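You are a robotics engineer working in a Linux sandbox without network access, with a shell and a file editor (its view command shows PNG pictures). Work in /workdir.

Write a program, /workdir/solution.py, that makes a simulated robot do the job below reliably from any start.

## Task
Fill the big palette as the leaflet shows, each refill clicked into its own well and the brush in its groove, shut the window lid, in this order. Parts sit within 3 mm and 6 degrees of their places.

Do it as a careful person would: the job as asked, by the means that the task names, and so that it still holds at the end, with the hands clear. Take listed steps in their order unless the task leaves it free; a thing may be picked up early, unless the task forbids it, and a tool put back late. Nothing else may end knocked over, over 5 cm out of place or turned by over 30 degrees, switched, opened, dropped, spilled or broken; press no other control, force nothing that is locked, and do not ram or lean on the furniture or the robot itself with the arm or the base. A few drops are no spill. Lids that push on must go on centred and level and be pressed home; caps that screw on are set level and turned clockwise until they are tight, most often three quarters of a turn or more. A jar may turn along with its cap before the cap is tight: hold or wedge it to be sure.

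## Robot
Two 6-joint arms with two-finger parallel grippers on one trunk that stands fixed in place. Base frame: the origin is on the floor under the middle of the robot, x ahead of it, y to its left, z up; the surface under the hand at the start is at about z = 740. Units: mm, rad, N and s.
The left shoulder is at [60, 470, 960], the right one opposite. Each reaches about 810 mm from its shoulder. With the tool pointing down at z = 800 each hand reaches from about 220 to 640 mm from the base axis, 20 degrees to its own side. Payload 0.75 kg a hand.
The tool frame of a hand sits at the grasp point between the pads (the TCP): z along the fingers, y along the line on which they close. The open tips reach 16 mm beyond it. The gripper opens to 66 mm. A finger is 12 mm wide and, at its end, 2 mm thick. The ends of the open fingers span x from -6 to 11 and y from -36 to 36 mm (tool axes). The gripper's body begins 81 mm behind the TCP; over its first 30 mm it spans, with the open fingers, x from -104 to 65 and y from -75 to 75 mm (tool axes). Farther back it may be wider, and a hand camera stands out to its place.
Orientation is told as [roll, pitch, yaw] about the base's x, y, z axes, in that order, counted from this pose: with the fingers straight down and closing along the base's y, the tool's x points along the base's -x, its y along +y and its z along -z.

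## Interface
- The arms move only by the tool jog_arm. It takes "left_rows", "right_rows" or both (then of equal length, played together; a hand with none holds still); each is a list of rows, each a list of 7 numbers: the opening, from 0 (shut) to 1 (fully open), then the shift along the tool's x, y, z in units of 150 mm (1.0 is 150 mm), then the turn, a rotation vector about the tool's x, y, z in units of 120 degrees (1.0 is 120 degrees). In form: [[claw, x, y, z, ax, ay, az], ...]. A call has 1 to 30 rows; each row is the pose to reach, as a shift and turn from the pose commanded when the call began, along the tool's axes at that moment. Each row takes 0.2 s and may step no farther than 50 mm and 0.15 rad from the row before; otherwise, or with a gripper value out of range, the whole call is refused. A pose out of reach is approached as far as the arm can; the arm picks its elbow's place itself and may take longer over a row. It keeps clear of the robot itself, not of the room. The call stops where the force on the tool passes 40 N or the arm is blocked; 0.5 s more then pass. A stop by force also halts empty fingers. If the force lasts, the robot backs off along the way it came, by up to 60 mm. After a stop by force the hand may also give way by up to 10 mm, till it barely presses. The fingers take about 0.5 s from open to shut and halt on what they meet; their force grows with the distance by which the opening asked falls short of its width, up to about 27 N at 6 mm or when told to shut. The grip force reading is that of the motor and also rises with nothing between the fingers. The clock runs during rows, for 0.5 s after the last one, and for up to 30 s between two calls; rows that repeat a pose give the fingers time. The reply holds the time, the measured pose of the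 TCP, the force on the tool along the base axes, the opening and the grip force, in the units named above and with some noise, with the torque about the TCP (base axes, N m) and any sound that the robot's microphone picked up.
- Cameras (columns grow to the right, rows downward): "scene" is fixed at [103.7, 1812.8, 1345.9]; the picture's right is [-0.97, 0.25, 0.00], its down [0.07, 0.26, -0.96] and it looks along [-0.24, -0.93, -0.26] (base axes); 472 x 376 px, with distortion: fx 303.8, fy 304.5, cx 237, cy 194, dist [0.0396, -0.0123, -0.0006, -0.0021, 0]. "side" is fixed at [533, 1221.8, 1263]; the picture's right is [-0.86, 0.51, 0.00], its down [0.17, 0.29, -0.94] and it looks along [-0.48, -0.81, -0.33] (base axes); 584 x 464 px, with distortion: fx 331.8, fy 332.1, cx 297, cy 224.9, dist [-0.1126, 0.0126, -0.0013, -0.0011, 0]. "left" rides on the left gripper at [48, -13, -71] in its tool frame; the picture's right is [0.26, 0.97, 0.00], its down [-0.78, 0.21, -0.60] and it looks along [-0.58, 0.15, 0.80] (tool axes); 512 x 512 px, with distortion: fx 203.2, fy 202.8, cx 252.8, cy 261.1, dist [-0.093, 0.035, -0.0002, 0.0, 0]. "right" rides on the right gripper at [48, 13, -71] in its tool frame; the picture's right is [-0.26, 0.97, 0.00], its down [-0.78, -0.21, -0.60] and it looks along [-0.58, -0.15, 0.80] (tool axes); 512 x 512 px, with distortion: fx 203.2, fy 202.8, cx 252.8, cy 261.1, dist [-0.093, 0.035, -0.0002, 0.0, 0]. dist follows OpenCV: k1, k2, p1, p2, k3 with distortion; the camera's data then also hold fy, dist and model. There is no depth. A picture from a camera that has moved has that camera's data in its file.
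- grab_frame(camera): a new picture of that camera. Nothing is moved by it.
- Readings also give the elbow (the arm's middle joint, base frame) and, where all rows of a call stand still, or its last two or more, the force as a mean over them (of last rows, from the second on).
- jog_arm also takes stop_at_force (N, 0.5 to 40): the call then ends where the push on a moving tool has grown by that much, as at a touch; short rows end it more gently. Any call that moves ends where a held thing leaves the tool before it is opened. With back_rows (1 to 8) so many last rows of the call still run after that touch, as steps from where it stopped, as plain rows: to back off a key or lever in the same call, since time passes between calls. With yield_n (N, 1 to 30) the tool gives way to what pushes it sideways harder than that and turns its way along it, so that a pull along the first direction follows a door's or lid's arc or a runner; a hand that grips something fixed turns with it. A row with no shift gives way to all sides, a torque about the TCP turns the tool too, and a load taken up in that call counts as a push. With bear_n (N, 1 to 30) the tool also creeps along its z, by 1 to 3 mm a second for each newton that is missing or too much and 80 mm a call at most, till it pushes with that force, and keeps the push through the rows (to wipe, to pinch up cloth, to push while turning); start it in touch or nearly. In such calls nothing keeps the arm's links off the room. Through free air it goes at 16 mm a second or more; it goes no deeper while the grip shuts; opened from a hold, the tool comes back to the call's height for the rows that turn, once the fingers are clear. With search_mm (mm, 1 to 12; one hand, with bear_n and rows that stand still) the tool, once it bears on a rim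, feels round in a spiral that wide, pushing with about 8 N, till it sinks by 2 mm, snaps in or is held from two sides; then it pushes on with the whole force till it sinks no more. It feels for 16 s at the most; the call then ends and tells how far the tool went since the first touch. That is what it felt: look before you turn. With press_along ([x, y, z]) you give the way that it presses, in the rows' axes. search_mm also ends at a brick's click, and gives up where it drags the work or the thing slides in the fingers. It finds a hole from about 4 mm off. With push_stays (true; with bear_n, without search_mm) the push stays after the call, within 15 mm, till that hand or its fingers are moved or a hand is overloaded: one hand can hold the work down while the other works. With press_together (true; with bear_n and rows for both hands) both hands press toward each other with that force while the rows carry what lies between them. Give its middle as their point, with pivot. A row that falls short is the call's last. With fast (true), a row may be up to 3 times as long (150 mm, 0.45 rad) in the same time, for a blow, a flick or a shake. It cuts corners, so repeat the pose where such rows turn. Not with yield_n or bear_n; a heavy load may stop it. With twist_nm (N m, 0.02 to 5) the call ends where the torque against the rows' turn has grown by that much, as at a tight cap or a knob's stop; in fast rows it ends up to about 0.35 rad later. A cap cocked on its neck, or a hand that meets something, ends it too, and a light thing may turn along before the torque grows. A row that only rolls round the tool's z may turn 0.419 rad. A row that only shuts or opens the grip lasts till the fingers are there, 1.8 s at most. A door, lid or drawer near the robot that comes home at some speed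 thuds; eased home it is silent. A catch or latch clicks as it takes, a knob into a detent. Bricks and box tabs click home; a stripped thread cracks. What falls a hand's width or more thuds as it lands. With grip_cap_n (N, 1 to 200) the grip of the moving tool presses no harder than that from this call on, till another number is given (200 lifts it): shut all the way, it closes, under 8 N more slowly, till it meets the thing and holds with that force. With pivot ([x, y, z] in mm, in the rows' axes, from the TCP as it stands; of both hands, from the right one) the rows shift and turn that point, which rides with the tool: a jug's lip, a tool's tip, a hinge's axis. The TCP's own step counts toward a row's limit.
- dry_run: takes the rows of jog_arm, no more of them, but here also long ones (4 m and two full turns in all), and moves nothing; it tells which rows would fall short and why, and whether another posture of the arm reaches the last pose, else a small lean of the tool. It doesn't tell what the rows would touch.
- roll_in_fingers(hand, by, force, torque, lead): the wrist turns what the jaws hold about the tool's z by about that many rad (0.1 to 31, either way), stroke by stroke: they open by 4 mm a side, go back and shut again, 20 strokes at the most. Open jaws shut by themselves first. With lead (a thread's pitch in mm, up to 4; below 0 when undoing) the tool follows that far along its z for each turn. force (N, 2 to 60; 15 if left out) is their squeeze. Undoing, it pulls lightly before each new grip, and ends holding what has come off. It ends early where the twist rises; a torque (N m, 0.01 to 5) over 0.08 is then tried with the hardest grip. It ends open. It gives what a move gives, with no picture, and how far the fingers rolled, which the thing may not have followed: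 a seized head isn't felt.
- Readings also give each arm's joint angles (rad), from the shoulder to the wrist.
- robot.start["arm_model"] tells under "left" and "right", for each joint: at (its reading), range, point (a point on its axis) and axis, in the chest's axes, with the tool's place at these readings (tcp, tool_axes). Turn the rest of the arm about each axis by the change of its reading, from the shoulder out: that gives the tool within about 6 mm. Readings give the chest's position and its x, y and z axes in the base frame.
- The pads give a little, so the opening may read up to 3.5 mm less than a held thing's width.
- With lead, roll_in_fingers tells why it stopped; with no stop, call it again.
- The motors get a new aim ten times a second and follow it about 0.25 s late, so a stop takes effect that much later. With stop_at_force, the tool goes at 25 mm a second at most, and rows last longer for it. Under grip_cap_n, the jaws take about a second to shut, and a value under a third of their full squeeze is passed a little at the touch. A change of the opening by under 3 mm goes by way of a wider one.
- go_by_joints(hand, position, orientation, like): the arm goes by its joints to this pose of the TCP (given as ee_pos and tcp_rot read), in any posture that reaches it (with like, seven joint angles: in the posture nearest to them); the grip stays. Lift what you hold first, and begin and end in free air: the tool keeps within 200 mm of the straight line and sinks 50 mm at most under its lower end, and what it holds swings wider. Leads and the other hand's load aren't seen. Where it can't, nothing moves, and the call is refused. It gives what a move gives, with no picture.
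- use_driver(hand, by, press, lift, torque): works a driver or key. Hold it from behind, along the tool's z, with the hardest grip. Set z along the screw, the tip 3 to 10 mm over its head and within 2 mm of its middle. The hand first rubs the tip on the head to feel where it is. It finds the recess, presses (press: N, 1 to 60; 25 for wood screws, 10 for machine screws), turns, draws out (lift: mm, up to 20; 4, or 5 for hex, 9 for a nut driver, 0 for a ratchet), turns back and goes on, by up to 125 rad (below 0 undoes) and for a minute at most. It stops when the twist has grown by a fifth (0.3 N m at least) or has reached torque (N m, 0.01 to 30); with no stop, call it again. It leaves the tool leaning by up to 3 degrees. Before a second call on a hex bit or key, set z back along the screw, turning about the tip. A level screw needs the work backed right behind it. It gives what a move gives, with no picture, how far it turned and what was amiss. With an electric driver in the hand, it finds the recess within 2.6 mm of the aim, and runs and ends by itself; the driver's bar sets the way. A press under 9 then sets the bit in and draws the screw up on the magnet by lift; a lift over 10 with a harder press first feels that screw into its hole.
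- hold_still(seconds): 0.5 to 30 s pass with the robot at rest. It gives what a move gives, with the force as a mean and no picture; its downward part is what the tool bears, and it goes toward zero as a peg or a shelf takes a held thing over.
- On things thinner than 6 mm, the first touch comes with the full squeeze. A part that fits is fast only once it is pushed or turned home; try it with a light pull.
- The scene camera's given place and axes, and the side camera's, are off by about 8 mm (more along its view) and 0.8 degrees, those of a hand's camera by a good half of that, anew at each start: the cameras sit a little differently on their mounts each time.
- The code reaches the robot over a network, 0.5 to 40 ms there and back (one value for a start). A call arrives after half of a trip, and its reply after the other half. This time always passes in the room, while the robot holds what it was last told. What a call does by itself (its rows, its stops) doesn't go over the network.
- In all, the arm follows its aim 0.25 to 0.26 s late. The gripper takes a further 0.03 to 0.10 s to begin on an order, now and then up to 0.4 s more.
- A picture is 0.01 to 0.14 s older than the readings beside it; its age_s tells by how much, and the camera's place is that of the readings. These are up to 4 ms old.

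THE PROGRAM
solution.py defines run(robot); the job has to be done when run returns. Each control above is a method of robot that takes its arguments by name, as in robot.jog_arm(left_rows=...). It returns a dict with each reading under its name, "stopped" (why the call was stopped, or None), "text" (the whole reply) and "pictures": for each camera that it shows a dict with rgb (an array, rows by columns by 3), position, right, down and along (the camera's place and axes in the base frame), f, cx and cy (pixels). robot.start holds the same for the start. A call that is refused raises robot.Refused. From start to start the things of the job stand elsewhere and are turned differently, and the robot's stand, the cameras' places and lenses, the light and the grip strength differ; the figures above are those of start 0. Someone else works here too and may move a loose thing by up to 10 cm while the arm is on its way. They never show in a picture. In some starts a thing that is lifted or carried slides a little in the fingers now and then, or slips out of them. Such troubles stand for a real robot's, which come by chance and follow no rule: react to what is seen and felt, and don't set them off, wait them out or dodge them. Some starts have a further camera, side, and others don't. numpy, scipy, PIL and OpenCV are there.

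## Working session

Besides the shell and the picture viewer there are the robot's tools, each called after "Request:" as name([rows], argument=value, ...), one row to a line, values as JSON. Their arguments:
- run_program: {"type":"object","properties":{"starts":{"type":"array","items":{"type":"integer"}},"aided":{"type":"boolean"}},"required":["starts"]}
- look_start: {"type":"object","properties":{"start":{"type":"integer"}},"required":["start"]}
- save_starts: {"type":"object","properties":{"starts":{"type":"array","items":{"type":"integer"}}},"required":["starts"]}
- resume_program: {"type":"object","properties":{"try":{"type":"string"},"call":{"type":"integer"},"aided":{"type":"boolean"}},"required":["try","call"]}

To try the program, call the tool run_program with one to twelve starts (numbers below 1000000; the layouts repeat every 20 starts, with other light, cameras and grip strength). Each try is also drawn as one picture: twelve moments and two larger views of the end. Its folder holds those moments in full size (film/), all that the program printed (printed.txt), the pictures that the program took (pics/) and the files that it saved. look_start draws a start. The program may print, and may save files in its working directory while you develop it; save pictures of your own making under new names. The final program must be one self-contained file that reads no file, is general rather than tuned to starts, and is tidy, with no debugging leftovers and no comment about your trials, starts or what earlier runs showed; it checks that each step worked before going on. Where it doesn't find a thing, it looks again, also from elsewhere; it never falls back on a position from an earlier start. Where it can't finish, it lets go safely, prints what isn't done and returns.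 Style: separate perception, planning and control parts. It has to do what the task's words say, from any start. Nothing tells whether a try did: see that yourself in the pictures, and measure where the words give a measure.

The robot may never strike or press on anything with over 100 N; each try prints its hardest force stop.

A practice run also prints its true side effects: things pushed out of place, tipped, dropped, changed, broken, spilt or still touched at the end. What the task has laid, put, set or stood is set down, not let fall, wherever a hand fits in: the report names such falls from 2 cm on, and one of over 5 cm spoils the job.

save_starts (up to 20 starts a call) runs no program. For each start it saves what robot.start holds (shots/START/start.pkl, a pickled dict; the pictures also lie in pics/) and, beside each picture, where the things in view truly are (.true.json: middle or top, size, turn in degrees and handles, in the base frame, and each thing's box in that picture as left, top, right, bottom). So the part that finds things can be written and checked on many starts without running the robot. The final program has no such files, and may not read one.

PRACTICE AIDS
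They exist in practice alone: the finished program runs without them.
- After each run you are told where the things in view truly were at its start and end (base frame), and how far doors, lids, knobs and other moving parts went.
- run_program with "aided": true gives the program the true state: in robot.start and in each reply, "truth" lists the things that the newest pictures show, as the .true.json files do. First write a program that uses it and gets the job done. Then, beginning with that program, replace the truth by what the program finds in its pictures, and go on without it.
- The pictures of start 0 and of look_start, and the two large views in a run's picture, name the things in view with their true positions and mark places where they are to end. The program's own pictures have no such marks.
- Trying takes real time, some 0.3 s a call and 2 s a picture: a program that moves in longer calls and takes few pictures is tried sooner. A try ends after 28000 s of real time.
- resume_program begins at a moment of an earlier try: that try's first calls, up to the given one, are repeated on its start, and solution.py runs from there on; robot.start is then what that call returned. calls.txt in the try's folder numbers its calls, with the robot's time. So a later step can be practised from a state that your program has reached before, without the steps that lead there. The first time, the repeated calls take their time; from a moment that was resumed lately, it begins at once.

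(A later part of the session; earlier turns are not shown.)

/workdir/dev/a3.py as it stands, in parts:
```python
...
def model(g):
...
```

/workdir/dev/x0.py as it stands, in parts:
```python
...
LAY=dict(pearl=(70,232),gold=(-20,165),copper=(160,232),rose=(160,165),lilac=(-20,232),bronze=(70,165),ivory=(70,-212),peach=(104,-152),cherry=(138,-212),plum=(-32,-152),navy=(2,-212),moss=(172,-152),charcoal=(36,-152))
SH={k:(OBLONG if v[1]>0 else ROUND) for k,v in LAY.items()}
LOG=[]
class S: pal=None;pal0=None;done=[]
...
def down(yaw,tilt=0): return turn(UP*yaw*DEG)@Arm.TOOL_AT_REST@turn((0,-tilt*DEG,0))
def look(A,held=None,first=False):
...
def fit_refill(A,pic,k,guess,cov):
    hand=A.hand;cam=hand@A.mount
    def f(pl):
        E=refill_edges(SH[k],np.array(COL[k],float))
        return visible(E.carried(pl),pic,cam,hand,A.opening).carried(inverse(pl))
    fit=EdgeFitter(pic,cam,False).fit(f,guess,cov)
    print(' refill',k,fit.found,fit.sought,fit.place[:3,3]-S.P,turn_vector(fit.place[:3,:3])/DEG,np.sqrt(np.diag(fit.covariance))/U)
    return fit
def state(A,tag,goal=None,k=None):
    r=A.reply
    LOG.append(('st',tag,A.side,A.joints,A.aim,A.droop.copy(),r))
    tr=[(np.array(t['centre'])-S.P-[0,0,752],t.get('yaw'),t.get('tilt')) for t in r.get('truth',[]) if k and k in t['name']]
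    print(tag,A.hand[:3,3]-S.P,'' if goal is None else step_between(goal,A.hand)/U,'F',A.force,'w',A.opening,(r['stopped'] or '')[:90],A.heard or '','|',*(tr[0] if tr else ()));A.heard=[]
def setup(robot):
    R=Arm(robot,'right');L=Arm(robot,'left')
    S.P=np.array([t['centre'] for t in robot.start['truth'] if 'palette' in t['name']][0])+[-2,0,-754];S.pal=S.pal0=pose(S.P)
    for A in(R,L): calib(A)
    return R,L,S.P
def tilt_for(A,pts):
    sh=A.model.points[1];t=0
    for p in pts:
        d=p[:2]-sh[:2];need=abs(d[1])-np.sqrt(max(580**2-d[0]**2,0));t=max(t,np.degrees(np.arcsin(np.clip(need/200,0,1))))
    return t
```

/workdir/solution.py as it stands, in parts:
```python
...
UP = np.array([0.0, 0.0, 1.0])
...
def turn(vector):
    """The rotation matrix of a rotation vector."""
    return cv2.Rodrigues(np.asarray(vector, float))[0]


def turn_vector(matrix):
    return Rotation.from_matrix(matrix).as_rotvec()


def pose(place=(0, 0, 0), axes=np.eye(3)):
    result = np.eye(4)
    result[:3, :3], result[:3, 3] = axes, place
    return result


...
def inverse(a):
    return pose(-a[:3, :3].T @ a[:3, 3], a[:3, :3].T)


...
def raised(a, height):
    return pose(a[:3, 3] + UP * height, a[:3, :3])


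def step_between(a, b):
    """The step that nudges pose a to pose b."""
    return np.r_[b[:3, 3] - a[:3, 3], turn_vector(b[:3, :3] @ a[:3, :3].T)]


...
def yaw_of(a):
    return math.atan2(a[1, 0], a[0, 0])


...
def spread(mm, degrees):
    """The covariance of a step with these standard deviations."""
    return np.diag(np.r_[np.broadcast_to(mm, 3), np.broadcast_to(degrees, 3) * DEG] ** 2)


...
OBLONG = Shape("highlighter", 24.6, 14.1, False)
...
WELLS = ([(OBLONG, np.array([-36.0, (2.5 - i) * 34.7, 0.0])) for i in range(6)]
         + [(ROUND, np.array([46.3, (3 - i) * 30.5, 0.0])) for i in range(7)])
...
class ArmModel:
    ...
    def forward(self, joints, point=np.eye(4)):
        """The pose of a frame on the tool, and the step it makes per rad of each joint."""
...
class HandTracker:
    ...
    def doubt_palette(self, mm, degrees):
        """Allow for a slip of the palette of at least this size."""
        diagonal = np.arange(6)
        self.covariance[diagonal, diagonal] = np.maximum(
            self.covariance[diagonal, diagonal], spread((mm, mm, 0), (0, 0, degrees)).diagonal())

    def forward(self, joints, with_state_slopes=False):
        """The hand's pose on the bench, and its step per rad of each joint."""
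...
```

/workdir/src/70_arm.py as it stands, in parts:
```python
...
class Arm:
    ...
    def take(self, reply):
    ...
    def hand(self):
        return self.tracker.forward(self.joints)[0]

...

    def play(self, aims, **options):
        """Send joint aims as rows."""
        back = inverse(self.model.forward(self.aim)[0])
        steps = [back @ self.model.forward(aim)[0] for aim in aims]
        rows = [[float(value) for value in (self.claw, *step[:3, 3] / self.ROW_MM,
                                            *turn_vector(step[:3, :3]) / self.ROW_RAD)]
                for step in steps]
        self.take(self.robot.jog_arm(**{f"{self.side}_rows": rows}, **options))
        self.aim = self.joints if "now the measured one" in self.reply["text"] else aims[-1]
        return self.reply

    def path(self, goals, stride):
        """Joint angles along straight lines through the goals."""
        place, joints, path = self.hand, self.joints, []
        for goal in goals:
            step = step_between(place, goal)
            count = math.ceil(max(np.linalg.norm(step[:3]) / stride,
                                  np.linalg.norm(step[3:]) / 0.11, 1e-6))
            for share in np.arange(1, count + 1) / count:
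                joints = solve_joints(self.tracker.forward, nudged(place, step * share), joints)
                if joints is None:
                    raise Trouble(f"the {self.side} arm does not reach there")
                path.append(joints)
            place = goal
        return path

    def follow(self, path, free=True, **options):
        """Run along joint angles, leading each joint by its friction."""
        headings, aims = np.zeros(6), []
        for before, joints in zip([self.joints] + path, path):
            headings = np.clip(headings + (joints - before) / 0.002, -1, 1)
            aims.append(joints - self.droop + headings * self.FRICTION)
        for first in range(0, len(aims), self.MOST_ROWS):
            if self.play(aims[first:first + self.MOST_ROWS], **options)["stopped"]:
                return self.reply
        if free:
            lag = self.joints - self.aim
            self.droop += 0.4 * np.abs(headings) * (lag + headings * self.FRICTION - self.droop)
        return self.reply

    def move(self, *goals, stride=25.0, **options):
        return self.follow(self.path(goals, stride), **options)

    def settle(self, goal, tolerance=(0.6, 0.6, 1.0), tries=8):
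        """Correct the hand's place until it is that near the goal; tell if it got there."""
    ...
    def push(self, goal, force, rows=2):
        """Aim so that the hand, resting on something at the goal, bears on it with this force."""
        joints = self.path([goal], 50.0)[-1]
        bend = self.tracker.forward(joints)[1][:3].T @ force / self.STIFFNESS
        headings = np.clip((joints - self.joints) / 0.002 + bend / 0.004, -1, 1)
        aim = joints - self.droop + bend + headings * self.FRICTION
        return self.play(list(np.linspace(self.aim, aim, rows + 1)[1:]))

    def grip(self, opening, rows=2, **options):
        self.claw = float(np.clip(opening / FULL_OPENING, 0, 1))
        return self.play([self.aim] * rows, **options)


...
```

```bash
cd /workdir; python - <<'E'
import pickle,numpy as np
np.set_printoptions(precision=1, suppress=True, linewidth=200,formatter={'float':lambda x:'%6.1f'%x})
for l in pickle.load(open('runs/008_start0/log.pkl','rb')):
    if l[0]=='st' and not l[1].startswith(('push','press')): print('%8s'%l[1],l[6]['t'],'lag',(l[3]-l[4])*1e3,'droop',l[5]*1e3,l[6]['left_grasp_force'])
E
sed -n 14,30p runs/008_start0/calls.txt
```

```text
 settled 19.8 lag [  -1.0    6.2   -7.4   13.2   -4.5  -14.1] droop [  -0.8    6.4   -7.7    6.8    0.2   -7.5] 0.1
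    grip 20.9 lag [  -0.8    5.4   -6.4    5.6    1.2   -8.7] droop [  -0.8    6.4   -7.7    6.8    0.2   -7.5] 27.1
    lift 21.7 lag [  -1.0   15.4    6.3    2.7   -5.1   -3.6] droop [  -0.8    5.8   -3.9    6.8   -0.3   -7.3] 26.7
   hover 25.1 lag [  -1.6  -13.6   -2.6    0.9    0.9    4.6] droop [  -0.8    2.3   -2.8    6.0   -1.4   -4.1] 20.9
  hover1 29.2 lag [  -0.3   -1.5   -1.5    3.9   -5.9   -3.7] droop [  -0.8   -0.6   -2.8    5.2   -1.4   -5.1] 21.6
   touch 30.0 lag [  -4.6  -17.5   -7.6    8.8    4.7   -7.8] droop [  -0.8   -0.6   -2.8    5.2   -1.4   -5.1] 21.1
    open 38.3 lag [ -16.0  -37.8  -27.1    0.7   -7.1    0.3] droop [  -0.8   -0.6   -2.8    5.2   -1.4   -5.1] 0.0
      up 39.2 lag [  -6.1   16.0   -5.2    4.5    2.9   -4.0] droop [  -0.8   -0.6   -2.8    5.2   -1.4   -5.1] 0.0
   above 42.4 lag [  -0.5   -1.5   -1.0   -2.1    2.2   -1.7] droop [  -0.8   -1.1   -1.1    3.4    4.0   -5.1] 18.2
    ease 46.9 lag [  -0.4   -8.7   -3.2    0.5    4.0   -3.3] droop [  -0.8   -1.1   -1.1    3.4    4.0   -5.1] 18.7
      up 47.7 lag [   0.5   18.0    5.0   -1.1   -0.2    4.6] droop [  -0.8   -1.1   -1.1    3.4    4.0   -5.1] 0.1
 settled 56.9 lag [   3.3   13.7   -2.4    2.7   -2.0   -0.8] droop [   3.0    2.2   -4.2    2.8   -3.7   -3.4] 0.0
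    grip 59.1 lag [   2.6   11.3    2.4    9.9   -7.6   -6.6] droop [   3.0    2.2   -4.2    2.8   -3.7   -3.4] 8.1
    lift 59.8 lag [   8.4   10.3   15.0    3.6   -7.7    0.8] droop [   3.5    1.2    1.7    4.7   -3.7   -3.3] 8.1
   hover 62.7 lag [  -7.5   -5.7  -17.9    0.4   10.5    1.0] droop [  -0.6    4.0   -6.8    3.3    3.4   -3.0] 8.0
  hover1 65.1 lag [   0.0    2.6   -5.9   -0.6    3.1    2.5] droop [  -0.6    3.8   -8.2    3.4    2.8   -1.6] 8.5
   touch 65.8 lag [  -5.6  -12.2    3.9    8.1   -3.3   -8.2] droop [  -0.6    3.8   -8.2    3.4    2.8   -1.6] 8.4
    open 75.9 lag [  -7.4  -38.3  -22.0    1.8   -6.1   -0.1] droop [  -0.6    3.8   -8.2    3.4    2.8   -1.6] 0.1
      up 76.9 lag [  -8.9   27.4   -0.0    3.6   -1.2   -4.7] droop [  -0.6    3.8   -8.2    3.4    2.8   -1.6] 0.1
   above 80.9 lag [  -1.6    3.6   -2.1    1.3   11.0   -5.6] droop [  -1.1    3.8   -4.8    1.4    1.5   -1.7] 17.7
    ease 85.6 lag [  -1.3   -4.4   -6.1    0.9    1.5   -1.8] droop [  -1.1    3.8   -4.8    1.4    1.5   -1.7] 16.7
      up 86.8 lag [  -3.4    8.5   22.9    5.4   -7.2   -2.1] droop [  -1.1    3.8   -4.8    1.4    1.5   -1.7] 0.0
 settled 92.1 lag [  -3.2    4.0   -2.1   18.8   -6.2  -17.2] droop [  -3.5    3.5    3.1   15.0   -5.1  -12.2] 0.0
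    grip 93.8 lag [  -3.0    2.0    3.4   18.8   -9.7  -17.0] droop [  -3.5    3.5    3.1   15.0   -5.1  -12.2] 27.1
    lift 94.5 lag [   0.6   16.3   19.4   12.9  -11.5   -9.0] droop [  -3.1    4.4    7.8   15.8   -6.1  -12.1] 27.1
   hover 98.5 lag [   6.6   -7.7   -9.1    2.9    4.2   -1.0] droop [   0.5    4.1    0.1    8.8    0.5   -8.5] 26.6
  hover1 100.2 lag [   0.4    2.4   -5.8    1.1   -1.5   -0.6] droop [   0.5    4.1   -3.1    4.2    3.2   -6.9] 27.2
   touch 101.0 lag [   4.6   -8.2    4.0    0.9    3.1    1.1] droop [   0.5    4.1   -3.1    4.2    3.2   -6.9] 26.5
    open 109.0 lag [  -8.7  -38.5  -22.8    6.2   -5.6   -1.7] droop [   0.5    4.1   -3.1    4.2    3.2   -6.9] 0.1
14 19.8 s jog_arm
15 20.9 s jog_arm
16 21.7 s jog_arm
17 24.4 s jog_arm
18 25.1 s jog_arm
19 25.2 s grab_frame
20 26.0 s jog_arm
21 26.8 s jog_arm
22 27.7 s jog_arm
23 28.5 s jog_arm
24 29.2 s jog_arm
25 30.0 s jog_arm
26 30.9 s jog_arm
27 31.9 s jog_arm
28 32.9 s jog_arm
29 34.1 s jog_arm
30 35.1 s jog_arm
```

```bash
cd /workdir; python - <<'E'
import cv2,numpy as np
ims=[cv2.imread(f'runs/008_start0/pics/{n}_left.png') for n in ('023','053','073','102')]
ims=[(255*(i/255.)**.7).astype(np.uint8) for i in ims]
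ims=[cv2.resize(i[60:380,100:420],None,fx=2,fy=2,interpolation=cv2.INTER_CUBIC) for i in ims]
cv2.imwrite('v/a.png',np.vstack([np.hstack(ims[:2]),np.hstack(ims[2:])]))
E
```

```text
(no output)
```

View /workdir/v/a.png

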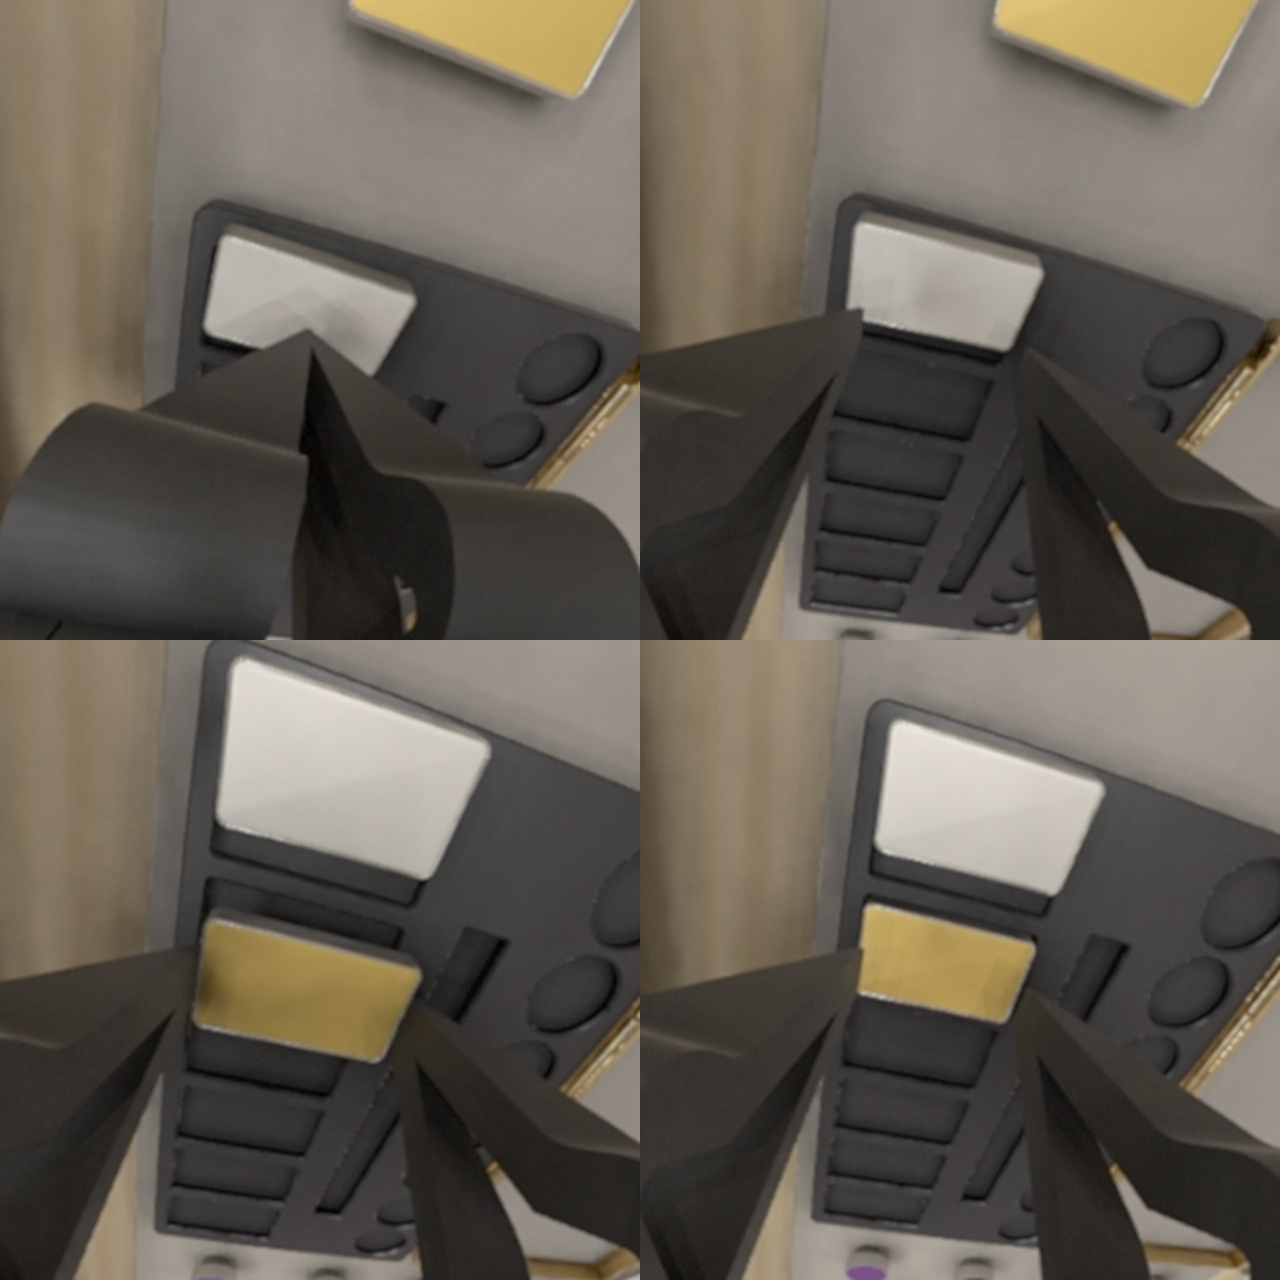

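```bash
cd /workdir; python - <<'E'
s=open('src/70_arm.py').read()
a=s.index('    def play(');b=s.index('    def path(')
s=s[:a]+'''    def play(self, aims, **options):
        """Send joint aims as rows; tell if all of them were run."""
        aims = [self.aim] + list(aims)
        tools = [self.model.forward(aim)[0] for aim in aims]
        rows = []
        for index in range(1, len(aims)):
            step = step_between(tools[index - 1], tools[index])
            count = math.ceil(max(np.linalg.norm(step[:3]) / 42, np.linalg.norm(step[3:]) / 0.135, 1))
            rows += list(np.linspace(aims[index - 1], aims[index], count + 1)[1:])
        for first in range(0, len(rows), self.MOST_ROWS):
            if not self.send(rows[first:first + self.MOST_ROWS], options):
                return False
        return True

    def send(self, aims, options):
        back = inverse(self.model.forward(self.aim)[0])
        steps = [back @ self.model.forward(aim)[0] for aim in aims]
        rows = [[float(value) for value in (self.claw, *step[:3, 3] / self.ROW_MM,
                                            *turn_vector(step[:3, :3]) / self.ROW_RAD)]
                for step in steps]
        self.take(self.robot.jog_arm(**{f"{self.side}_rows": rows}, **options))
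        self.aim = self.joints if self.reply["stopped"] else aims[-1]
        return not self.reply["stopped"]

'''+s[b:]
s=s.replace('''        for first in range(0, len(aims), self.MOST_ROWS):
            if self.play(aims[first:first + self.MOST_ROWS], **options)["stopped"]:
                return self.reply
''','''        if not self.play(aims + aims[-1:], **options):
            return False
''').replace('''- self.droop)
        return self.reply''','''- self.droop)
        return True''')
open('src/70_arm.py','w').write(s)
s=open('dev/x0.py').read()
s+='''
class Spy:
    def __init__(s,r): s.r=r;s.start=r.start;s.Refused=r.Refused
    def __getattr__(s,n):
        def f(**k):
            d=getattr(s.r,n)(**k);LOG.append(('call',n,k,{a:b for a,b in d.items() if a!='pictures'}))
            if d['stopped']: print('STOP',d.get('t'),d['stopped'])
            return d
        return f
'''
open('dev/x0.py','w').write(s)
E
cat > dev/x1.py <<'E'
def touch(A,x,y):
    ax=down(90 if A.side=='right' else -90);A.claw=0
    g=pose(S.P+(x,y,0),ax);A.move(raised(g,12));A.settle(raised(g,5),(1,1,1.5));A.move(raised(g,-1),free=False)
    A.push(g,np.array((0,0,-5.)));state(A,'touch palette',g);b=A.hand[2,3];A.move(raised(g,25),free=False);return b
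def one(A,k,cap,bias,inhand,depth=3.5):
    wi=list(LAY).index(k);sg=1 if A.side=='right' else -1
    pl=S.pal0@pose((*LAY[k],7));seat=lambda:S.pal@pose(WELLS[wi][1]+UP*5)
    tilt=tilt_for(A,[pl[:3,3],seat()[:3,3]]);print('=====',k,tilt,cap)
    ax=down(90*sg,tilt);W=SH[k].half_x*2
    A.claw=min(1,(W+14)/66)
    A.move(raised(A.hand,5),pose(pl[:3,3]+UP*22,ax));pic=look(A)
    pl=fit_refill(A,pic,k,pl,spread((3,3,.3),(.3,.3,2))).place
    g=pose(pl[:3,3]-UP*(depth-bias),pl[:3,:3]@ax)
    A.move(raised(g,8));A.move(g);A.settle(g)
    A.grip(0,grip_cap_n=cap);state(A,'grip',g,k)
    held=inverse(A.hand)@pl
    A.move(raised(g,18))
    A.move(raised(seat(),19)@inverse(held));A.move(raised(seat(),11)@inverse(held))
    if A.opening<20: state(A,'LOST',None,k);return
    pic=look(A,(SH[k],held));f=fit_refill(A,pic,k,A.hand@held,spread((1,1,.6),(2,2,2)));state(A,'hover',None,k)
    held=inverse(A.hand)@f.place;print('held',held[:3,3])
    ax=turn(UP*(yaw_of(S.pal)-yaw_of(f.place))*(SH[k] is OBLONG))@A.hand[:3,:3]
    g=pose(seat()[:3,3]-ax@held[:3,3],ax);ok=A.settle(raised(g,5.5))
    A.move(raised(g,2),free=False);state(A,'touch',g,k)
    for f in (2,2,4)+((7,10,14) if inhand else ()):
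        A.push(pose((*g[:2,3],A.hand[2,3]),ax),np.array((0,0,-f)));sn='snap' in A.heard;state(A,'push%d'%f,g,k)
        if sn:break
    A.push(A.hand,np.array((0,0,-1)));A.grip(W+6);state(A,'open',g,k)
    A.move(raised(g,20),free=False,stride=8);state(A,'up',None,k)
    for B in S.arms: B.tracker.doubt_palette(1.5,.7)
    pic=look(A);fit_refill(A,pic,k,seat(),spread((1,1,1),(2,2,.3)))
    A.grip(0,grip_cap_n=200,rows=1);g=pose(seat()[:3,3]+UP*bias,ax);A.move(raised(g,5));A.settle(raised(g,5),(1,1,1.5));state(A,'above',g,k)
    A.move(g,free=False)
    for f in (2,4,6,9,12,16,20,25):
        A.push(pose((*g[:2,3],A.hand[2,3]),ax),np.array((0,0,-f)));state(A,'press%d'%f,g,k)
    A.push(A.hand,np.array((0,0,-1)),rows=3);state(A,'ease',g,k);A.move(raised(g,25),free=False,stride=10);state(A,'up',None,k);A.grip(45,rows=1)
    for B in S.arms: B.tracker.doubt_palette(1.5,.7)
    pic=look(A);fit_refill(A,pic,k,seat(),spread((1,1,1),(2,2,.3)));S.done.append(k)
def run(robot):
  try:
    robot=Spy(robot)
    R,L,P=setup(robot);S.arms=R,L
    W=lambda x,y,z:P+(x,y,z)
    R.move(pose(W(0,-300,200),down(90)))
    A=L
    A.move(pose(W(0,60,130),down(0)));look(A,first=True)
    A.move(pose(W(0,90,80),down(-90)));look(A)
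    A.move(pose(W(0,0,50),down(-90)));look(A);b=touch(A,10,90)
    for k,ih in zip(list(LAY)[:3],(0,1,0)): one(A,k,12,b,ih)
    L.move(raised(L.hand,50),pose(W(0,300,200),down(-90)))
    A=R
    A.move(pose(W(0,-60,130),down(0)));look(A,first=True)
    A.move(pose(W(0,-90,80),down(90)));look(A);b=touch(A,10,-90)
    for k,ih in zip(list(LAY)[6:9],(0,1,0)): one(A,k,12,b,ih)
  finally: pickle.dump(LOG,open('log.pkl','wb'))
E
cat src/*.py dev/x0.py dev/x1.py > solution.py
```

```text
(no output)
```

Request:
run_program(starts=[0], aided=true)

```text
start 0: the program ran to its end; ended at 301 s after 280 calls; force stops 0; side effects: none; picture: runs/009_start0/film.png
truly, at the start (base frame, mm): pink eye brush middle [375.0, -330.0, 761.0], turned 0.0 degrees; pearl highlighter refill middle [375.0, 172.0, 759.0], turned -90.0 degrees; gold highlighter refill middle [285.0, 105.0, 759.0], turned -90.0 degrees; copper highlighter refill middle [465.0, 172.0, 759.0], turned -90.0 degrees; rose highlighter refill middle [465.0, 105.0, 759.0], turned -90.0 degrees; lilac highlighter refill middle [285.0, 172.0, 759.0], turned -90.0 degrees; bronze highlighter refill middle [375.0, 105.0, 759.0], turned -90.0 degrees; ivory eyeshadow refill middle [375.0, -272.0, 759.0], turned 90.0 degrees; peach eyeshadow refill middle [409.0, -212.0, 759.0], turned 90.0 degrees; cherry eyeshadow refill middle [443.0, -272.0, 759.0], turned 90.0 degrees; plum eyeshadow refill middle [273.0, -212.0, 759.0], turned 90.0 degrees; navy eyeshadow refill middle [307.0, -272.0, 759.0], turned 90.0 degrees; moss eyeshadow refill middle [477.0, -212.0, 759.0], turned 90.0 degrees; charcoal eyeshadow refill middle [341.0, -212.0, 759.0], turned 90.0 degrees; window lid middle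 [445.0, -60.0, 750.0], turned to 180.0 degrees (shut 0.0, open 180.0); big refill palette middle [307.0, -60.0, 754.0], turned -90.0 degrees
truly, at the end (base frame, mm): pink eye brush middle [375.0, -330.0, 761.0], turned 0.0 degrees; pearl highlighter refill middle [268.0, 27.0, 758.0], turned -90.0 degrees; gold highlighter refill middle [268.0, -7.0, 758.0], turned -90.0 degrees; copper highlighter refill middle [268.0, -42.0, 758.0], turned -90.0 degrees; rose highlighter refill middle [465.0, 105.0, 759.0], turned -90.0 degrees; lilac highlighter refill middle [285.0, 172.0, 759.0], turned -90.0 degrees; bronze highlighter refill middle [375.0, 105.0, 759.0], turned -90.0 degrees; ivory eyeshadow refill middle [351.0, 32.0, 758.0], turned 90.0 degrees; peach eyeshadow refill middle [351.0, 2.0, 758.0], turned 90.0 degrees; cherry eyeshadow refill middle [351.0, -29.0, 758.0], turned 90.0 degrees; plum eyeshadow refill middle [273.0, -212.0, 759.0], turned 90.0 degrees; navy eyeshadow refill middle [307.0, -272.0, 759.0], turned 90.0 degrees; moss eyeshadow refill middle [477.0, -212.0, 759.0], turned 90.0 degrees; charcoal eyeshadow refill middle [341.0, -212.0, 759.0], turned 90.0 degrees; window lid middle [445.0, -59.0, 750.0], turned to 180.0 degrees (shut 0.0, open 180.0); beige work board middle [375.0, -60.0, 750.0], turned -90.0 degrees
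truly, parts that move: window lid turns from 0 (shut) to 180 (open) degrees: 180 at the start, 180 to 180 on the way, 180 at the end
] pal [-0.7  0.7 -0.1]
 refill cherry 30 30 [ 137.5 -212.2    6.9] [-0.  0.  0.] [0.2 0.2 0.3 0.3 0.3 2. ]
grip [ 137.5 -211.8    4.1] [ 0.   0.4  0.3 -0.2 -0.3 -0.2] F [-4.  -2.6 -0.2] w 24.6   | [ 138. -212.    7.] 90.0 0
 look 147 163 [-0.   0.  -0.2 -0.1  0.1 -0.1] pal [-0.6  0.7 -0.1]
 refill cherry 20 20 [47.1 31.7 15.2] [-0.3 -0.2 -0.2] [0.2 0.3 0.5 1.4 1.6 2. ]
hover [47.2 32.3 12.5]  F [ 0.6 -0.7  3.6] w 24.6   | [47. 32. 16.] 90.0 0
held [ 0.7 -0.  -2.8]
touch [48.2 32.2  5.4] [ 2.5  0.3  3.2  0.2 -0.3 -0.1] F [3.3 3.7 1.4] w 24.6   | [48. 32.  9.] 90.0 1
push2 [44.8 31.7  5.3] [-0.9 -0.2  3.1 -0.2  0.1  0.2] F [-0.9 -1.1  0. ] w 24.6   | [46. 31.  9.] 90.0 0
push2 [46.1 31.6  4.4] [ 0.4 -0.3  2.1  0.1 -0.   0.3] F [-0.2  2.5  1. ] w 24.6   | [47. 31.  8.] 90.0 1
push4 [45.7 31.5  3.5] [-0.1 -0.3  1.2 -0.   0.2  0.2] F [-2.5 -4.6  3.5] w 24.5   | [46. 31.  7.] 90.0 1
open [45.6 31.   4.7] [-0.1 -0.8  2.5 -0.3  0.2  0.3] F [ -7.1 -10.    1.4] w 31.7   | [46. 31.  7.] 90.0 0
up [45.9 30.3 18.9]  F [ 0.2  1.4 -5.4] w 31.7   | [46. 31.  7.] 90.0 0
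 look 179 207 [-0.3  0.1 -0.  -0.   0.1  0. ] pal [-0.5  0.7 -0.1]
 refill cherry 30 30 [46.1 31.4  5.4] [ 0.3 -0.2 -0.1] [0.2 0.3 0.7 1.5 1.7 0.3]
above [45.  30.1 11.5] [-0.7 -1.   6.1 -0.1  0.2  0.1] F [-5.4 -7.2 -0.1] w 0.1   | [46. 31.  7.] 90.0 0
press2 [46.8 31.6  5.9] [ 1.   0.5  0.5  0.3 -0.2  0.2] F [0.8 1.8 4.5] w 0.1   | [47. 31.  7.] 90.0 0
press4 [46.2 31.2  4.5] [ 0.4  0.1 -0.9  0.1 -0.1 -0.1] F [3.4 6.3 6.7] w 0.1  ['snap'] | [46. 31.  6.] 90.0 0
press6 [46.3 31.3  4.4] [ 0.6  0.1 -0.9  0.3  0.1 -0.1] F [ 4.5  7.8 10.6] w 0.1   | [46. 31.  6.] 90.0 0
press9 [46.3 31.2  4.4] [ 0.6  0.  -1.   0.2 -0.2 -0.1] F [ 4.3  5.1 11. ] w 0.1   | [46. 31.  6.] 90.0 0
press12 [46.2 31.1  4.4] [ 0.4  0.  -1.   0.2 -0.1 -0.2] F [-2.4 -2.7 13.4] w 0.1   | [46. 31.  6.] 90.0 0
press16 [46.2 31.2  4.2] [ 0.4  0.  -1.1  0.3  0.1 -0.1] F [-0.8 -2.2 16.7] w 0.1   | [46. 31.  6.] 90.0 0
press20 [46.3 31.2  4.1] [ 0.5  0.  -1.2  0.3  0.1 -0.1] F [ 4.5  6.2 23. ] w 0.1   | [46. 31.  6.] 90.0 0
press25 [46.3 31.2  4.2] [ 0.5  0.1 -1.2  0.3 -0.1 -0.1] F [ 7.   9.5 25.6] w 0.1   | [46. 31.  6.] 90.0 0
ease [46.1 31.1  4.6] [ 0.3 -0.1 -0.7  0.3  0.1 -0.1] F [-3.7 -3.   0.6] w 0.1   | [46. 31.  6.] 90.0 0
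up [45.2 29.2 25.9]  F [ 0.8  0.6 -5.7] w 0.1   | [46. 31.  6.] 90.0 0
 look 205 236 [ 0.5  0.1 -0.2 -0.  -0.   0. ] pal [-0.7  0.6 -0.1]
 refill cherry 30 30 [45.5 31.3  4.9] [-0.3  0.1 -0.1] [0.2 0.3 0.7 1.6 1.7 0.3]
```

```bash
cd /workdir; cat runs/009_start0/printed.txt | sed 's/  */ /g; s/\[ /[/g' | grep -v -e '^ look' -e '^held' | cut -c1-150 | head -120
```

```text
mount 115 116
mount 116 116
touch palette [12.1 89.1 2. ] [2.1 -0.9 2. -0.5 -0.6 -0. ] F [3. -2.6 7.4] w 0.0 |
===== pearl 0 12
 refill pearl 60 60 [69.9 232.6 6.9] [0.1 0. 0. ] [0.1 0.2 0.3 0.3 0.3 0.5]
grip [70.6 233. 5.7] [0.7 0.4 0.3 -0.3 -0.7 -0.3] F [-1. 1.3 0.1] w 48.3 | [71. 233. 8.] -90.0 2
 refill pearl 41 45 [-31.6 87.1 17.4] [-1.5 -0.8 -0.6] [0.3 0.3 0.5 0.9 1.4 0.8]
hover [-31.6 87. 16. ] F [1.1 -0.4 3.8] w 48.3 | [-32. 88. 18.] -90.0 2
touch [-34.1 84.3 7. ] [1.9 -2.3 3.4 -0.4 -0.5 0.2] F [5.3 -9.1 -0.9] w 48.3 | [-34. 85. 9.] -89.0 3
push2 [-36.7 86.5 6.4] [-0.7 -0.1 2.8 -0.2 0.1 -0.3] F [2.4 -5.9 -2.3] w 48.3 | [-37. 87. 9.] -89.0 3
push2 [-36.6 86.8 6.4] [-0.6 0.1 2.8 -0.1 0.2 -0.1] F [-3. 7.7 1.3] w 48.3 | [-37. 87. 9.] -89.0 3
push4 [-36.2 86.4 6.3] [-0.2 -0.3 2.7 -0.1 -0.1 -0.1] F [0.8 0.4 3.7] w 48.3 | [-36. 87. 9.] -89.0 3
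open [-36.5 87. 6.3] [-0.5 0.4 2.7 0.1 -0.1 0. ] F [0. 3.5 -0.8] w 55.6 | [-36. 87. 7.] -90.0 0
up [-37.3 86.1 23.9] F [-1.3 -1.3 -5.5] w 55.6 | [-36. 87. 7.] -90.0 0
 refill pearl 59 60 [-35.6 87.1 6.5] [-0.8 -0.3 0.1] [0.2 0.2 0.5 1. 1.1 0.3]
above [-35.2 86. 13. ] [0.9 -0.9 6. -0.1 -0.3 0.2] F [-0.1 -1.7 -0.2] w 0.0 | [-36. 87. 7.] -90.0 0
press2 [-38. 87.7 8.3] [-1.9 0.7 1.3 0. 0.2 -0.2] F [-2.1 2.9 1.2] w 0.0 | [-36. 87. 7.] -90.0 0
press4 [-38.2 88. 6.7] [-2. 1. -0.4 0.1 0.3 -0.2] F [-2.8 6.4 2.9] w 0.0 ['snap'] | [-36. 87. 6.] -90.0 0
press6 [-38.1 87.9 6.4] [-1.9 0.9 -0.7 0.1 0.3 -0. ] F [-2.5 5.1 9.1] w 0.0 | [-36. 87. 6.] -90.0 0
press9 [-38. 87.8 6.3] [-1.9 0.8 -0.7 0.1 0.1 0.1] F [-3.6 5.7 13. ] w 0.0 | [-36. 87. 6.] -90.0 0
press12 [-38. 87.7 6.2] [-1.8 0.7 -0.9 0.1 0.3 0.2] F [0.5 -2.4 16.8] w 0.0 | [-36. 87. 6.] -90.0 0
press16 [-38. 87.7 6.2] [-1.8 0.7 -0.9 0.1 0.3 0.2] F [-2. 3.4 20.7] w 0.0 | [-36. 87. 6.] -90.0 0
press20 [-37.8 87.6 6.2] [-1.6 0.6 -0.9 0.1 0.3 0.2] F [-0.8 2.4 23.1] w 0.0 | [-36. 87. 6.] -90.0 0
press25 [-37.8 87.4 6. ] [-1.7 0.5 -1. -0.1 0.4 0.1] F [2.2 -5.3 27.5] w 0.0 | [-36. 87. 5.] -90.0 0
ease [-38.8 88. 6.5] [-2.7 1. -0.6 0.1 0.7 0.2] F [-4.8 7.7 1.8] w 0.0 | [-36. 87. 6.] -90.0 0
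up [-36.7 88.4 30.2] F [0.8 0.1 -5.8] w 0.0 | [-36. 87. 6.] -90.0 0
 refill pearl 56 56 [-35.8 87.2 5.5] [-0.6 0.1 0.1] [0.2 0.2 0.6 1.1 1.1 0.3]
===== gold 0 12
 refill gold 58 58 [-20.2 165.6 7.1] [-0. -0. 0.1] [0.2 0.1 0.3 0.3 0.3 0.4]
grip [-19.1 166.3 5.6] [1.1 0.7 -0. 0.3 -0.3 -0.2] F [-0.4 3. -0.1] w 48.5 | [-19. 165. 8.] -90.0 2
 refill gold 41 44 [-33.1 52.2 15. ] [-0.6 -2. 0.2] [0.3 0.3 0.5 0.9 1.4 0.7]
hover [-32.8 52.7 13.4] F [-2.8 8.2 2.1] w 48.5 | [-33. 52. 16.] -90.0 2
touch [-33. 51.6 6. ] [2.9 -0.9 2.6 -0.3 -0.4 0.1] F [3.3 -4.6 2.3] w 48.5 | [-33. 51. 8.] -90.0 2
push2 [-34.3 53.1 5.7] [1.6 0.6 2.4 -0. -0.2 0.1] F [-1.2 4.9 0.6] w 48.5 | [-34. 53. 8.] -90.0 2
push2 [-34.7 53.1 5.7] [1.2 0.6 2.4 0.1 -0.1 0.1] F [0.5 1.7 2.6] w 48.5 | [-34. 53. 8.] -90.0 2
push4 [-36.9 52.5 3.7] [-1. 0. 0.4 0. -0.1 -0. ] F [-1.6 5.7 4.7] w 48.5 ['snap'] | [-37. 52. 6.] -90.0 2
open [-37. 53.3 3.2] [-1.1 0.8 -0.2 0.2 -0.1 0. ] F [-1.2 4.9 0.6] w 55.5 | [-37. 52. 6.] -90.0 0
up [-37.7 53.7 20.5] F [-0.9 -0.4 -4.4] w 55.5 | [-37. 52. 6.] -90.0 0
 refill gold 58 58 [-37.1 52.9 5.8] [-0.3 -0.6 0.1] [0.2 0.2 0.5 1. 1. 0.3]
above [-37.6 52.6 11.4] [-0.5 -0.1 4.4 -0.1 -0. 0.2] F [-2.1 4.7 0.3] w 0.2 | [-37. 52. 6.] -90.0 0
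press2 [-36.9 51.8 6.3] [0.1 -0.9 -0.7 -0.3 -0. 0.2] F [0.7 0.9 3.7] w 0.2 | [-37. 52. 6.] -90.0 0
press4 [-37.1 52.2 6.3] [-0.1 -0.6 -0.8 -0.1 0.1 0.1] F [-0.7 2. 8.3] w 0.2 | [-37. 52. 6.] -90.0 0
press6 [-37. 52.1 6.1] [0.1 -0.7 -0.9 -0.1 -0. 0.1] F [2.1 -5.9 11.9] w 0.2 | [-37. 52. 6.] -90.0 0
press9 [-37.1 52.1 6.1] [-0.1 -0.7 -0.9 0. -0.1 0.1] F [0.6 0.5 14. ] w 0.2 | [-37. 52. 6.] -90.0 0
press12 [-37.1 52.1 6.1] [-0.1 -0.7 -1. -0.1 0.1 0.2] F [0.4 1.1 16.1] w 0.2 | [-37. 52. 6.] -90.0 0
press16 [-37.1 52. 5.9] [-0.1 -0.7 -1.1 -0.2 0.1 0.2] F [-0.4 4.9 19.5] w 0.2 | [-37. 52. 6.] -90.0 0
press20 [-37.1 52. 5.9] [-0.1 -0.8 -1.1 0. 0.2 0.2] F [-3. 6.6 22.8] w 0.2 | [-37. 52. 6.] -90.0 0
press25 [-37.3 51.6 5.8] [-0.3 -1.2 -1.2 -0. 0.1 0.3] F [-0.8 3.5 28. ] w 0.2 | [-37. 52. 5.] -90.0 0
ease [-37.3 51.6 6.3] [-0.3 -1.1 -0.7 0.3 0.1 0.5] F [-2.4 9.8 4.3] w 0.2 | [-37. 52. 6.] -90.0 0
up [-39.1 55.6 25.2] F [-0.2 -2.6 -5.4] w 0.2 | [-37. 52. 6.] -90.0 0
 refill gold 54 54 [-37.3 52.7 5.9] [-0.4 -0.7 0.1] [0.2 0.2 0.6 1.1 1.1 0.3]
===== copper 0 12
 refill copper 58 58 [160. 233.3 7. ] [0. -0. 0.1] [0.1 0.1 0.3 0.3 0.3 0.4]
grip [160. 233.6 5.2] [-0.1 0.3 -0.4 0.3 0.1 0. ] F [2.9 -2. 0.6] w 48.4 | [160. 233. 7.] -90.0 0
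 refill copper 43 44 [-34.7 16.3 16.7] [-0.1 -1.2 0.8] [0.3 0.3 0.5 0.9 1.3 0.7]
hover [-34.6 16.1 14.8] F [-1.5 0.1 2.5] w 48.4 | [-35. 17. 18.] -90.0 0
touch [-33.7 17.3 7.2] [3.1 -0.3 4.1 -0.4 -0.4 -0.2] F [0.6 -1. 3.2] w 48.4 | [-34. 18. 11.] -90.0 1
push2 [-36.4 20.9 5.4] [0.4 3.3 2.3 0.6 0.3 0. ] F [-5.4 13.3 2.3] w 48.4 | [-36. 21. 9.] -90.0 1
push2 [-36.1 20.5 4.7] [0.7 2.9 1.6 0.7 0.3 0. ] F [-5.8 14.7 5.3] w 48.4 | [-36. 21. 8.] -90.0 2
push4 [-35.8 18.8 2.8] [1. 1.1 -0.3 0.1 -0.1 -0. ] F [3.9 -8. 6.3] w 48.4 | [-36. 20. 8.] -90.0 6
open [-37.3 20.2 1.2] [-0.5 2.5 -1.9 0.4 0.3 -0.2] F [2.2 -8.3 1.8] w 55.1 | [-36. 20. 8.] -91.0 5
up [-36.5 22. 18.2] F [1.1 -0.5 -5. ] w 55.1 | [-36. 20. 8.] -91.0 5
 refill copper 48 58 [-36.7 18.5 4.4] [2.7 -0.8 0.1] [0.2 0.4 0.8 1.1 1. 0.3]
above [-36.4 18.7 12.6] [0.5 0.8 5.6 -0.3 -0.2 -0.1] F [1.1 -1.3 3. ] w 0.0 | [-36. 20. 8.] -91.0 5
press2 [-37. 18.6 7.7] [-0. 0.6 0.6 0.1 0. -0. ] F [2. -4.3 7.4] w 0.0 | [-36. 19. 7.] -90.0 7
press4 [-37. 18.5 7.6] [-0. 0.6 0.6 0.3 0. -0. ] F [-4.1 11.6 9.5] w 0.0 | [-36. 19. 7.] -90.0 7
press6 [-37. 17.9 7.4] [-0.1 0. 0.4 0. 0. 0.1] F [1.3 -4. 9.3] w 0.0 | [-36. 19. 7.] -90.0 6
press9 [-37.6 17.4 5.6] [-0.7 -0.5 -1.4 -0. 0.1 0.2] F [3.9 -10.4 12.1] w 0.0 ['snap'] | [-37. 17. 6.] -90.0 0
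press12 [-37.6 17.5 5.6] [-0.7 -0.4 -1.4 -0.2 0. -0.1] F [-3. 5.2 15.4] w 0.0 | [-37. 17. 6.] -90.0 0
press16 [-37.6 17.4 5.5] [-0.7 -0.5 -1.5 -0.2 0.1 -0.1] F [3.3 -9.2 17.9] w 0.0 | [-37. 18. 6.] -90.0 0
press20 [-37.6 17.4 5.5] [-0.7 -0.5 -1.5 -0.2 0.1 -0.1] F [3.7 -11.9 21.2] w 0.0 | [-37. 18. 6.] -90.0 0
press25 [-37.6 17.5 5.4] [-0.7 -0.4 -1.6 -0.2 0.2 0. ] F [-2.1 7.1 24.3] w 0.0 | [-37. 18. 6.] -90.0 0
ease [-37.7 17.8 5.9] [-0.7 -0.2 -1.2 0.1 0.3 0.1] F [-1.8 3.5 3.4] w 0.0 | [-37. 18. 6.] -90.0 0
up [-37.2 20.9 26.3] F [0.2 -2.7 -5. ] w 0.0 | [-37. 18. 6.] -90.0 0
 refill copper 53 53 [-37. 18. 5.3] [0.4 -0.2 0.1] [0.2 0.2 0.6 1. 1.1 0.3]
touch palette [11.3 -90.5 0.4] [1.3 -0.5 0.4 0.1 -0.1 -0.1] F [-2.4 -4.1 8.1] w 0.1 |
===== ivory 0 12
 refill ivory 30 30 [68.9 -211.8 7. ] [-0. 0. 0.] [0.2 0.2 0.3 0.3 0.3 2. ]
grip [70.4 -211.3 4.2] [1.4 0.5 0.3 0.2 -0.2 0.4] F [-3.6 -2.9 2.5] w 24.7 | [72. -212. 7.] 90.0 1
 refill ivory 22 23 [48.1 89.6 11.6] [1. -0.2 0.1] [0.2 0.3 0.5 1.4 1.7 2. ]
hover [48.2 90.3 8.5] F [-2.6 -4.6 -2.6] w 24.7 | [49. 90. 12.] 90.0 1
touch [46.7 91.5 4.8] [1.1 -1.3 3. -0.1 -0.1 0.1] F [-5.9 -10.1 3.8] w 24.7 | [47. 91. 8.] 91.0 5
push2 [44.9 92.6 1.9] [-0.6 -0.2 0. -0.4 0.1 -0. ] F [-8.3 -13.2 4.4] w 24.7 ['snap'] | [45. 92. 6.] 90.0 0
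open [45.1 91.2 0.6] [-0.4 -1.7 -1.3 -0.8 0.1 0. ] F [-9.1 -14.6 3.5] w 32.7 | [45. 92. 6.] 91.0 0
up [43. 88.9 9.5] F [1.3 2.9 -5. ] w 32.5 | [45. 92. 6.] 91.0 0
 refill ivory 30 30 [45.1 91.7 5.9] [1.4 -0.5 0.1] [0.2 0.3 0.7 1.5 1.7 0.3]
above [44.6 91.5 10.8] [-0.7 -0.4 5.5 -0.6 0.2 -0.1] F [-6.4 -10.7 0.6] w 0.0 | [45. 92. 6.] 91.0 0
press2 [45.1 91.9 4.9] [-0.2 0. -0.4 0. -0.2 0.1] F [-1.3 -0.1 0. ] w 0.0 | [45. 92. 6.] 91.0 0
press4 [44.9 91.8 4.7] [-0.3 -0.1 -0.7 -0.1 -0.1 0.1] F [-1.2 -3.2 8. ] w 0.0 | [45. 92. 6.] 91.0 0
press6 [45. 91.9 4.6] [-0.3 -0. -0.8 -0.1 0.1 -0. ] F [-5. -7.7 12. ] w 0.0 | [45. 92. 6.] 91.0 0
press9 [45.1 91.9 4.5] [-0.2 0. -0.9 -0.2 0.1 -0. ] F [-3.7 -7.4 16.4] w 0.0 | [46. 92. 6.] 91.0 0
press12 [45.3 92. 4.4] [-0. 0.1 -1. -0.2 0.2 -0. ] F [-6.2 -9.7 18.7] w 0.0 | [46. 92. 6.] 91.0 0
press16 [45.2 92.3 4.5] [-0.1 0.4 -0.9 0. -0.1 0.1] F [-3.1 -3.4 20.9] w 0.0 | [46. 92. 5.] 91.0 0
press20 [45.3 92.3 4.5] [0. 0.4 -0.9 0. -0.1 0. ] F [2.1 4.4 23.4] w 0.0 | [46. 92. 5.] 91.0 0
press25 [45.4 92.3 4.4] [0.1 0.4 -1. 0.1 -0.1 0. ] F [2.7 4.9 29.1] w 0.0 | [46. 92. 5.] 91.0 0
ease [45.1 92.2 5. ] [-0.2 0.3 -0.4 -0. 0.1 0.1] F [-7.2 -11.2 4.4] w 0.0 | [46. 92. 6.] 91.0 0
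up [45.6 91.5 25. ] F [7.8 13.4 -4.5] w 0.0 | [46. 92. 6.] 91.0 0
 refill ivory 30 30 [45.6 92.2 5.9] [1.1 -0.3 -0. ] [0.2 0.3 0.8 1.6 1.8 0.3]
===== peach 0 12
 refill peach 30 30 [103.3 -152.4 7. ] [-0. 0. 0.] [0.2 0.2 0.3 0.3 0.3 2. ]
grip [103.9 -150.8 4.2] [0.5 1.6 0.3 0.5 -0.2 -0. ] F [-0.6 0.6 1.3] w 24.8 | [104. -152. 7.] 90.0 1
 refill peach 22 22 [47.9 61.7 13.6] [0.3 0.1 -0.1] [0.2 0.3 0.5 1.3 1.6 2. ]
hover [48. 63.1 10.7] F [0. -0.1 3.1] w 24.8 | [48. 62. 14.] 90.0 1
touch [47.6 63.9 5.4] [1.9 0.9 3.3 0. -0.3 0. ] F [5.6 8.1 0.9] w 24.8 | [48. 63. 9.] 90.0 0
push2 [45.6 63.2 2.6] [-0.1 0.2 0.5 0. -0.3 0.1] F [8.5 11.2 -1.8] w 24.8 | [46. 62. 6.] 90.0 3
push2 [45.4 63.2 2.1] [-0.2 0.2 0. 0.1 0.1 0.1] F [-2.2 -0.6 2.8] w 24.8 ['snap'] | [46. 62. 6.] 90.0 0
open [45.6 63.3 1.8] [-0.1 0.3 -0.2 0.1 0. 0.1] F [-2.3 -3. 1.1] w 32.0 | [46. 62. 6.] 90.0 0
up [45.5 61.2 16.5] F [1.3 2.5 -5.3] w 32.0 | [46. 62. 6.] 90.0 0
 refill peach 30 30 [45.7 61.8 5.2] [0.2 -0. -0.1] [0.2 0.3 0.7 1.5 1.7 0.3]
above [46.1 62.1 10. ] [0.4 0.5 4.6 0.3 0.3 0.1] F [3.8 5.1 -0.6] w 0.0 | [46. 62. 6.] 90.0 0
press2 [47. 60.7 4.7] [1.3 -0.9 -0.6 -0.1 -0.4 0.1] F [5.3 7.6 7.7] w 0.0 | [46. 62. 6.] 90.0 0
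press4 [46.9 60.7 4.8] [1.2 -0.9 -0.6 0.1 -0.1 -0.1] F [1.9 2.5 6.6] w 0.0 | [46. 62. 6.] 90.0 0
press6 [46.9 60.7 4.8] [1.2 -0.9 -0.6 -0.2 -0. -0.2] F [-4.8 -9.5 8.7] w 0.0 | [46. 62. 6.] 90.0 0
press9 [47. 60.8 4.6] [1.3 -0.8 -0.8 -0.1 -0.1 -0.1] F [-5.6 -8.8 14.8] w 0.0 | [46. 62. 6.] 90.0 0
press12 [47.1 60.9 4.6] [1.4 -0.7 -0.8 -0.1 -0.1 -0.1] F [-4.3 -8.7 17.1] w 0.0 | [46. 62. 6.] 90.0 0
press16 [47.2 60.9 4.6] [1.5 -0.7 -0.8 -0. -0.2 -0.2] F [4.6 6. 21. ] w 0.0 | [46. 62. 6.] 90.0 0
press20 [47.1 60.9 4.5] [1.4 -0.7 -0.9 -0. -0.2 -0.2] F [2. 1.6 22.8] w 0.0 | [46. 62. 6.] 90.0 0
press25 [47.1 60.8 4.4] [1.4 -0.8 -1. -0. -0.2 -0.2] F [-2. -5.3 26.8] w 0.0 | [46. 62. 6.] 90.0 0
ease [46.9 60.8 4.8] [1.2 -0.8 -0.5 -0.1 -0.2 -0.1] F [-6.3 -9.1 4.1] w 0.0 | [46. 62. 6.] 90.0 0
up [45. 59.9 24.3] F [1.1 1.2 -6.1] w 0.0 | [46. 62. 6.] 90.0 0
```

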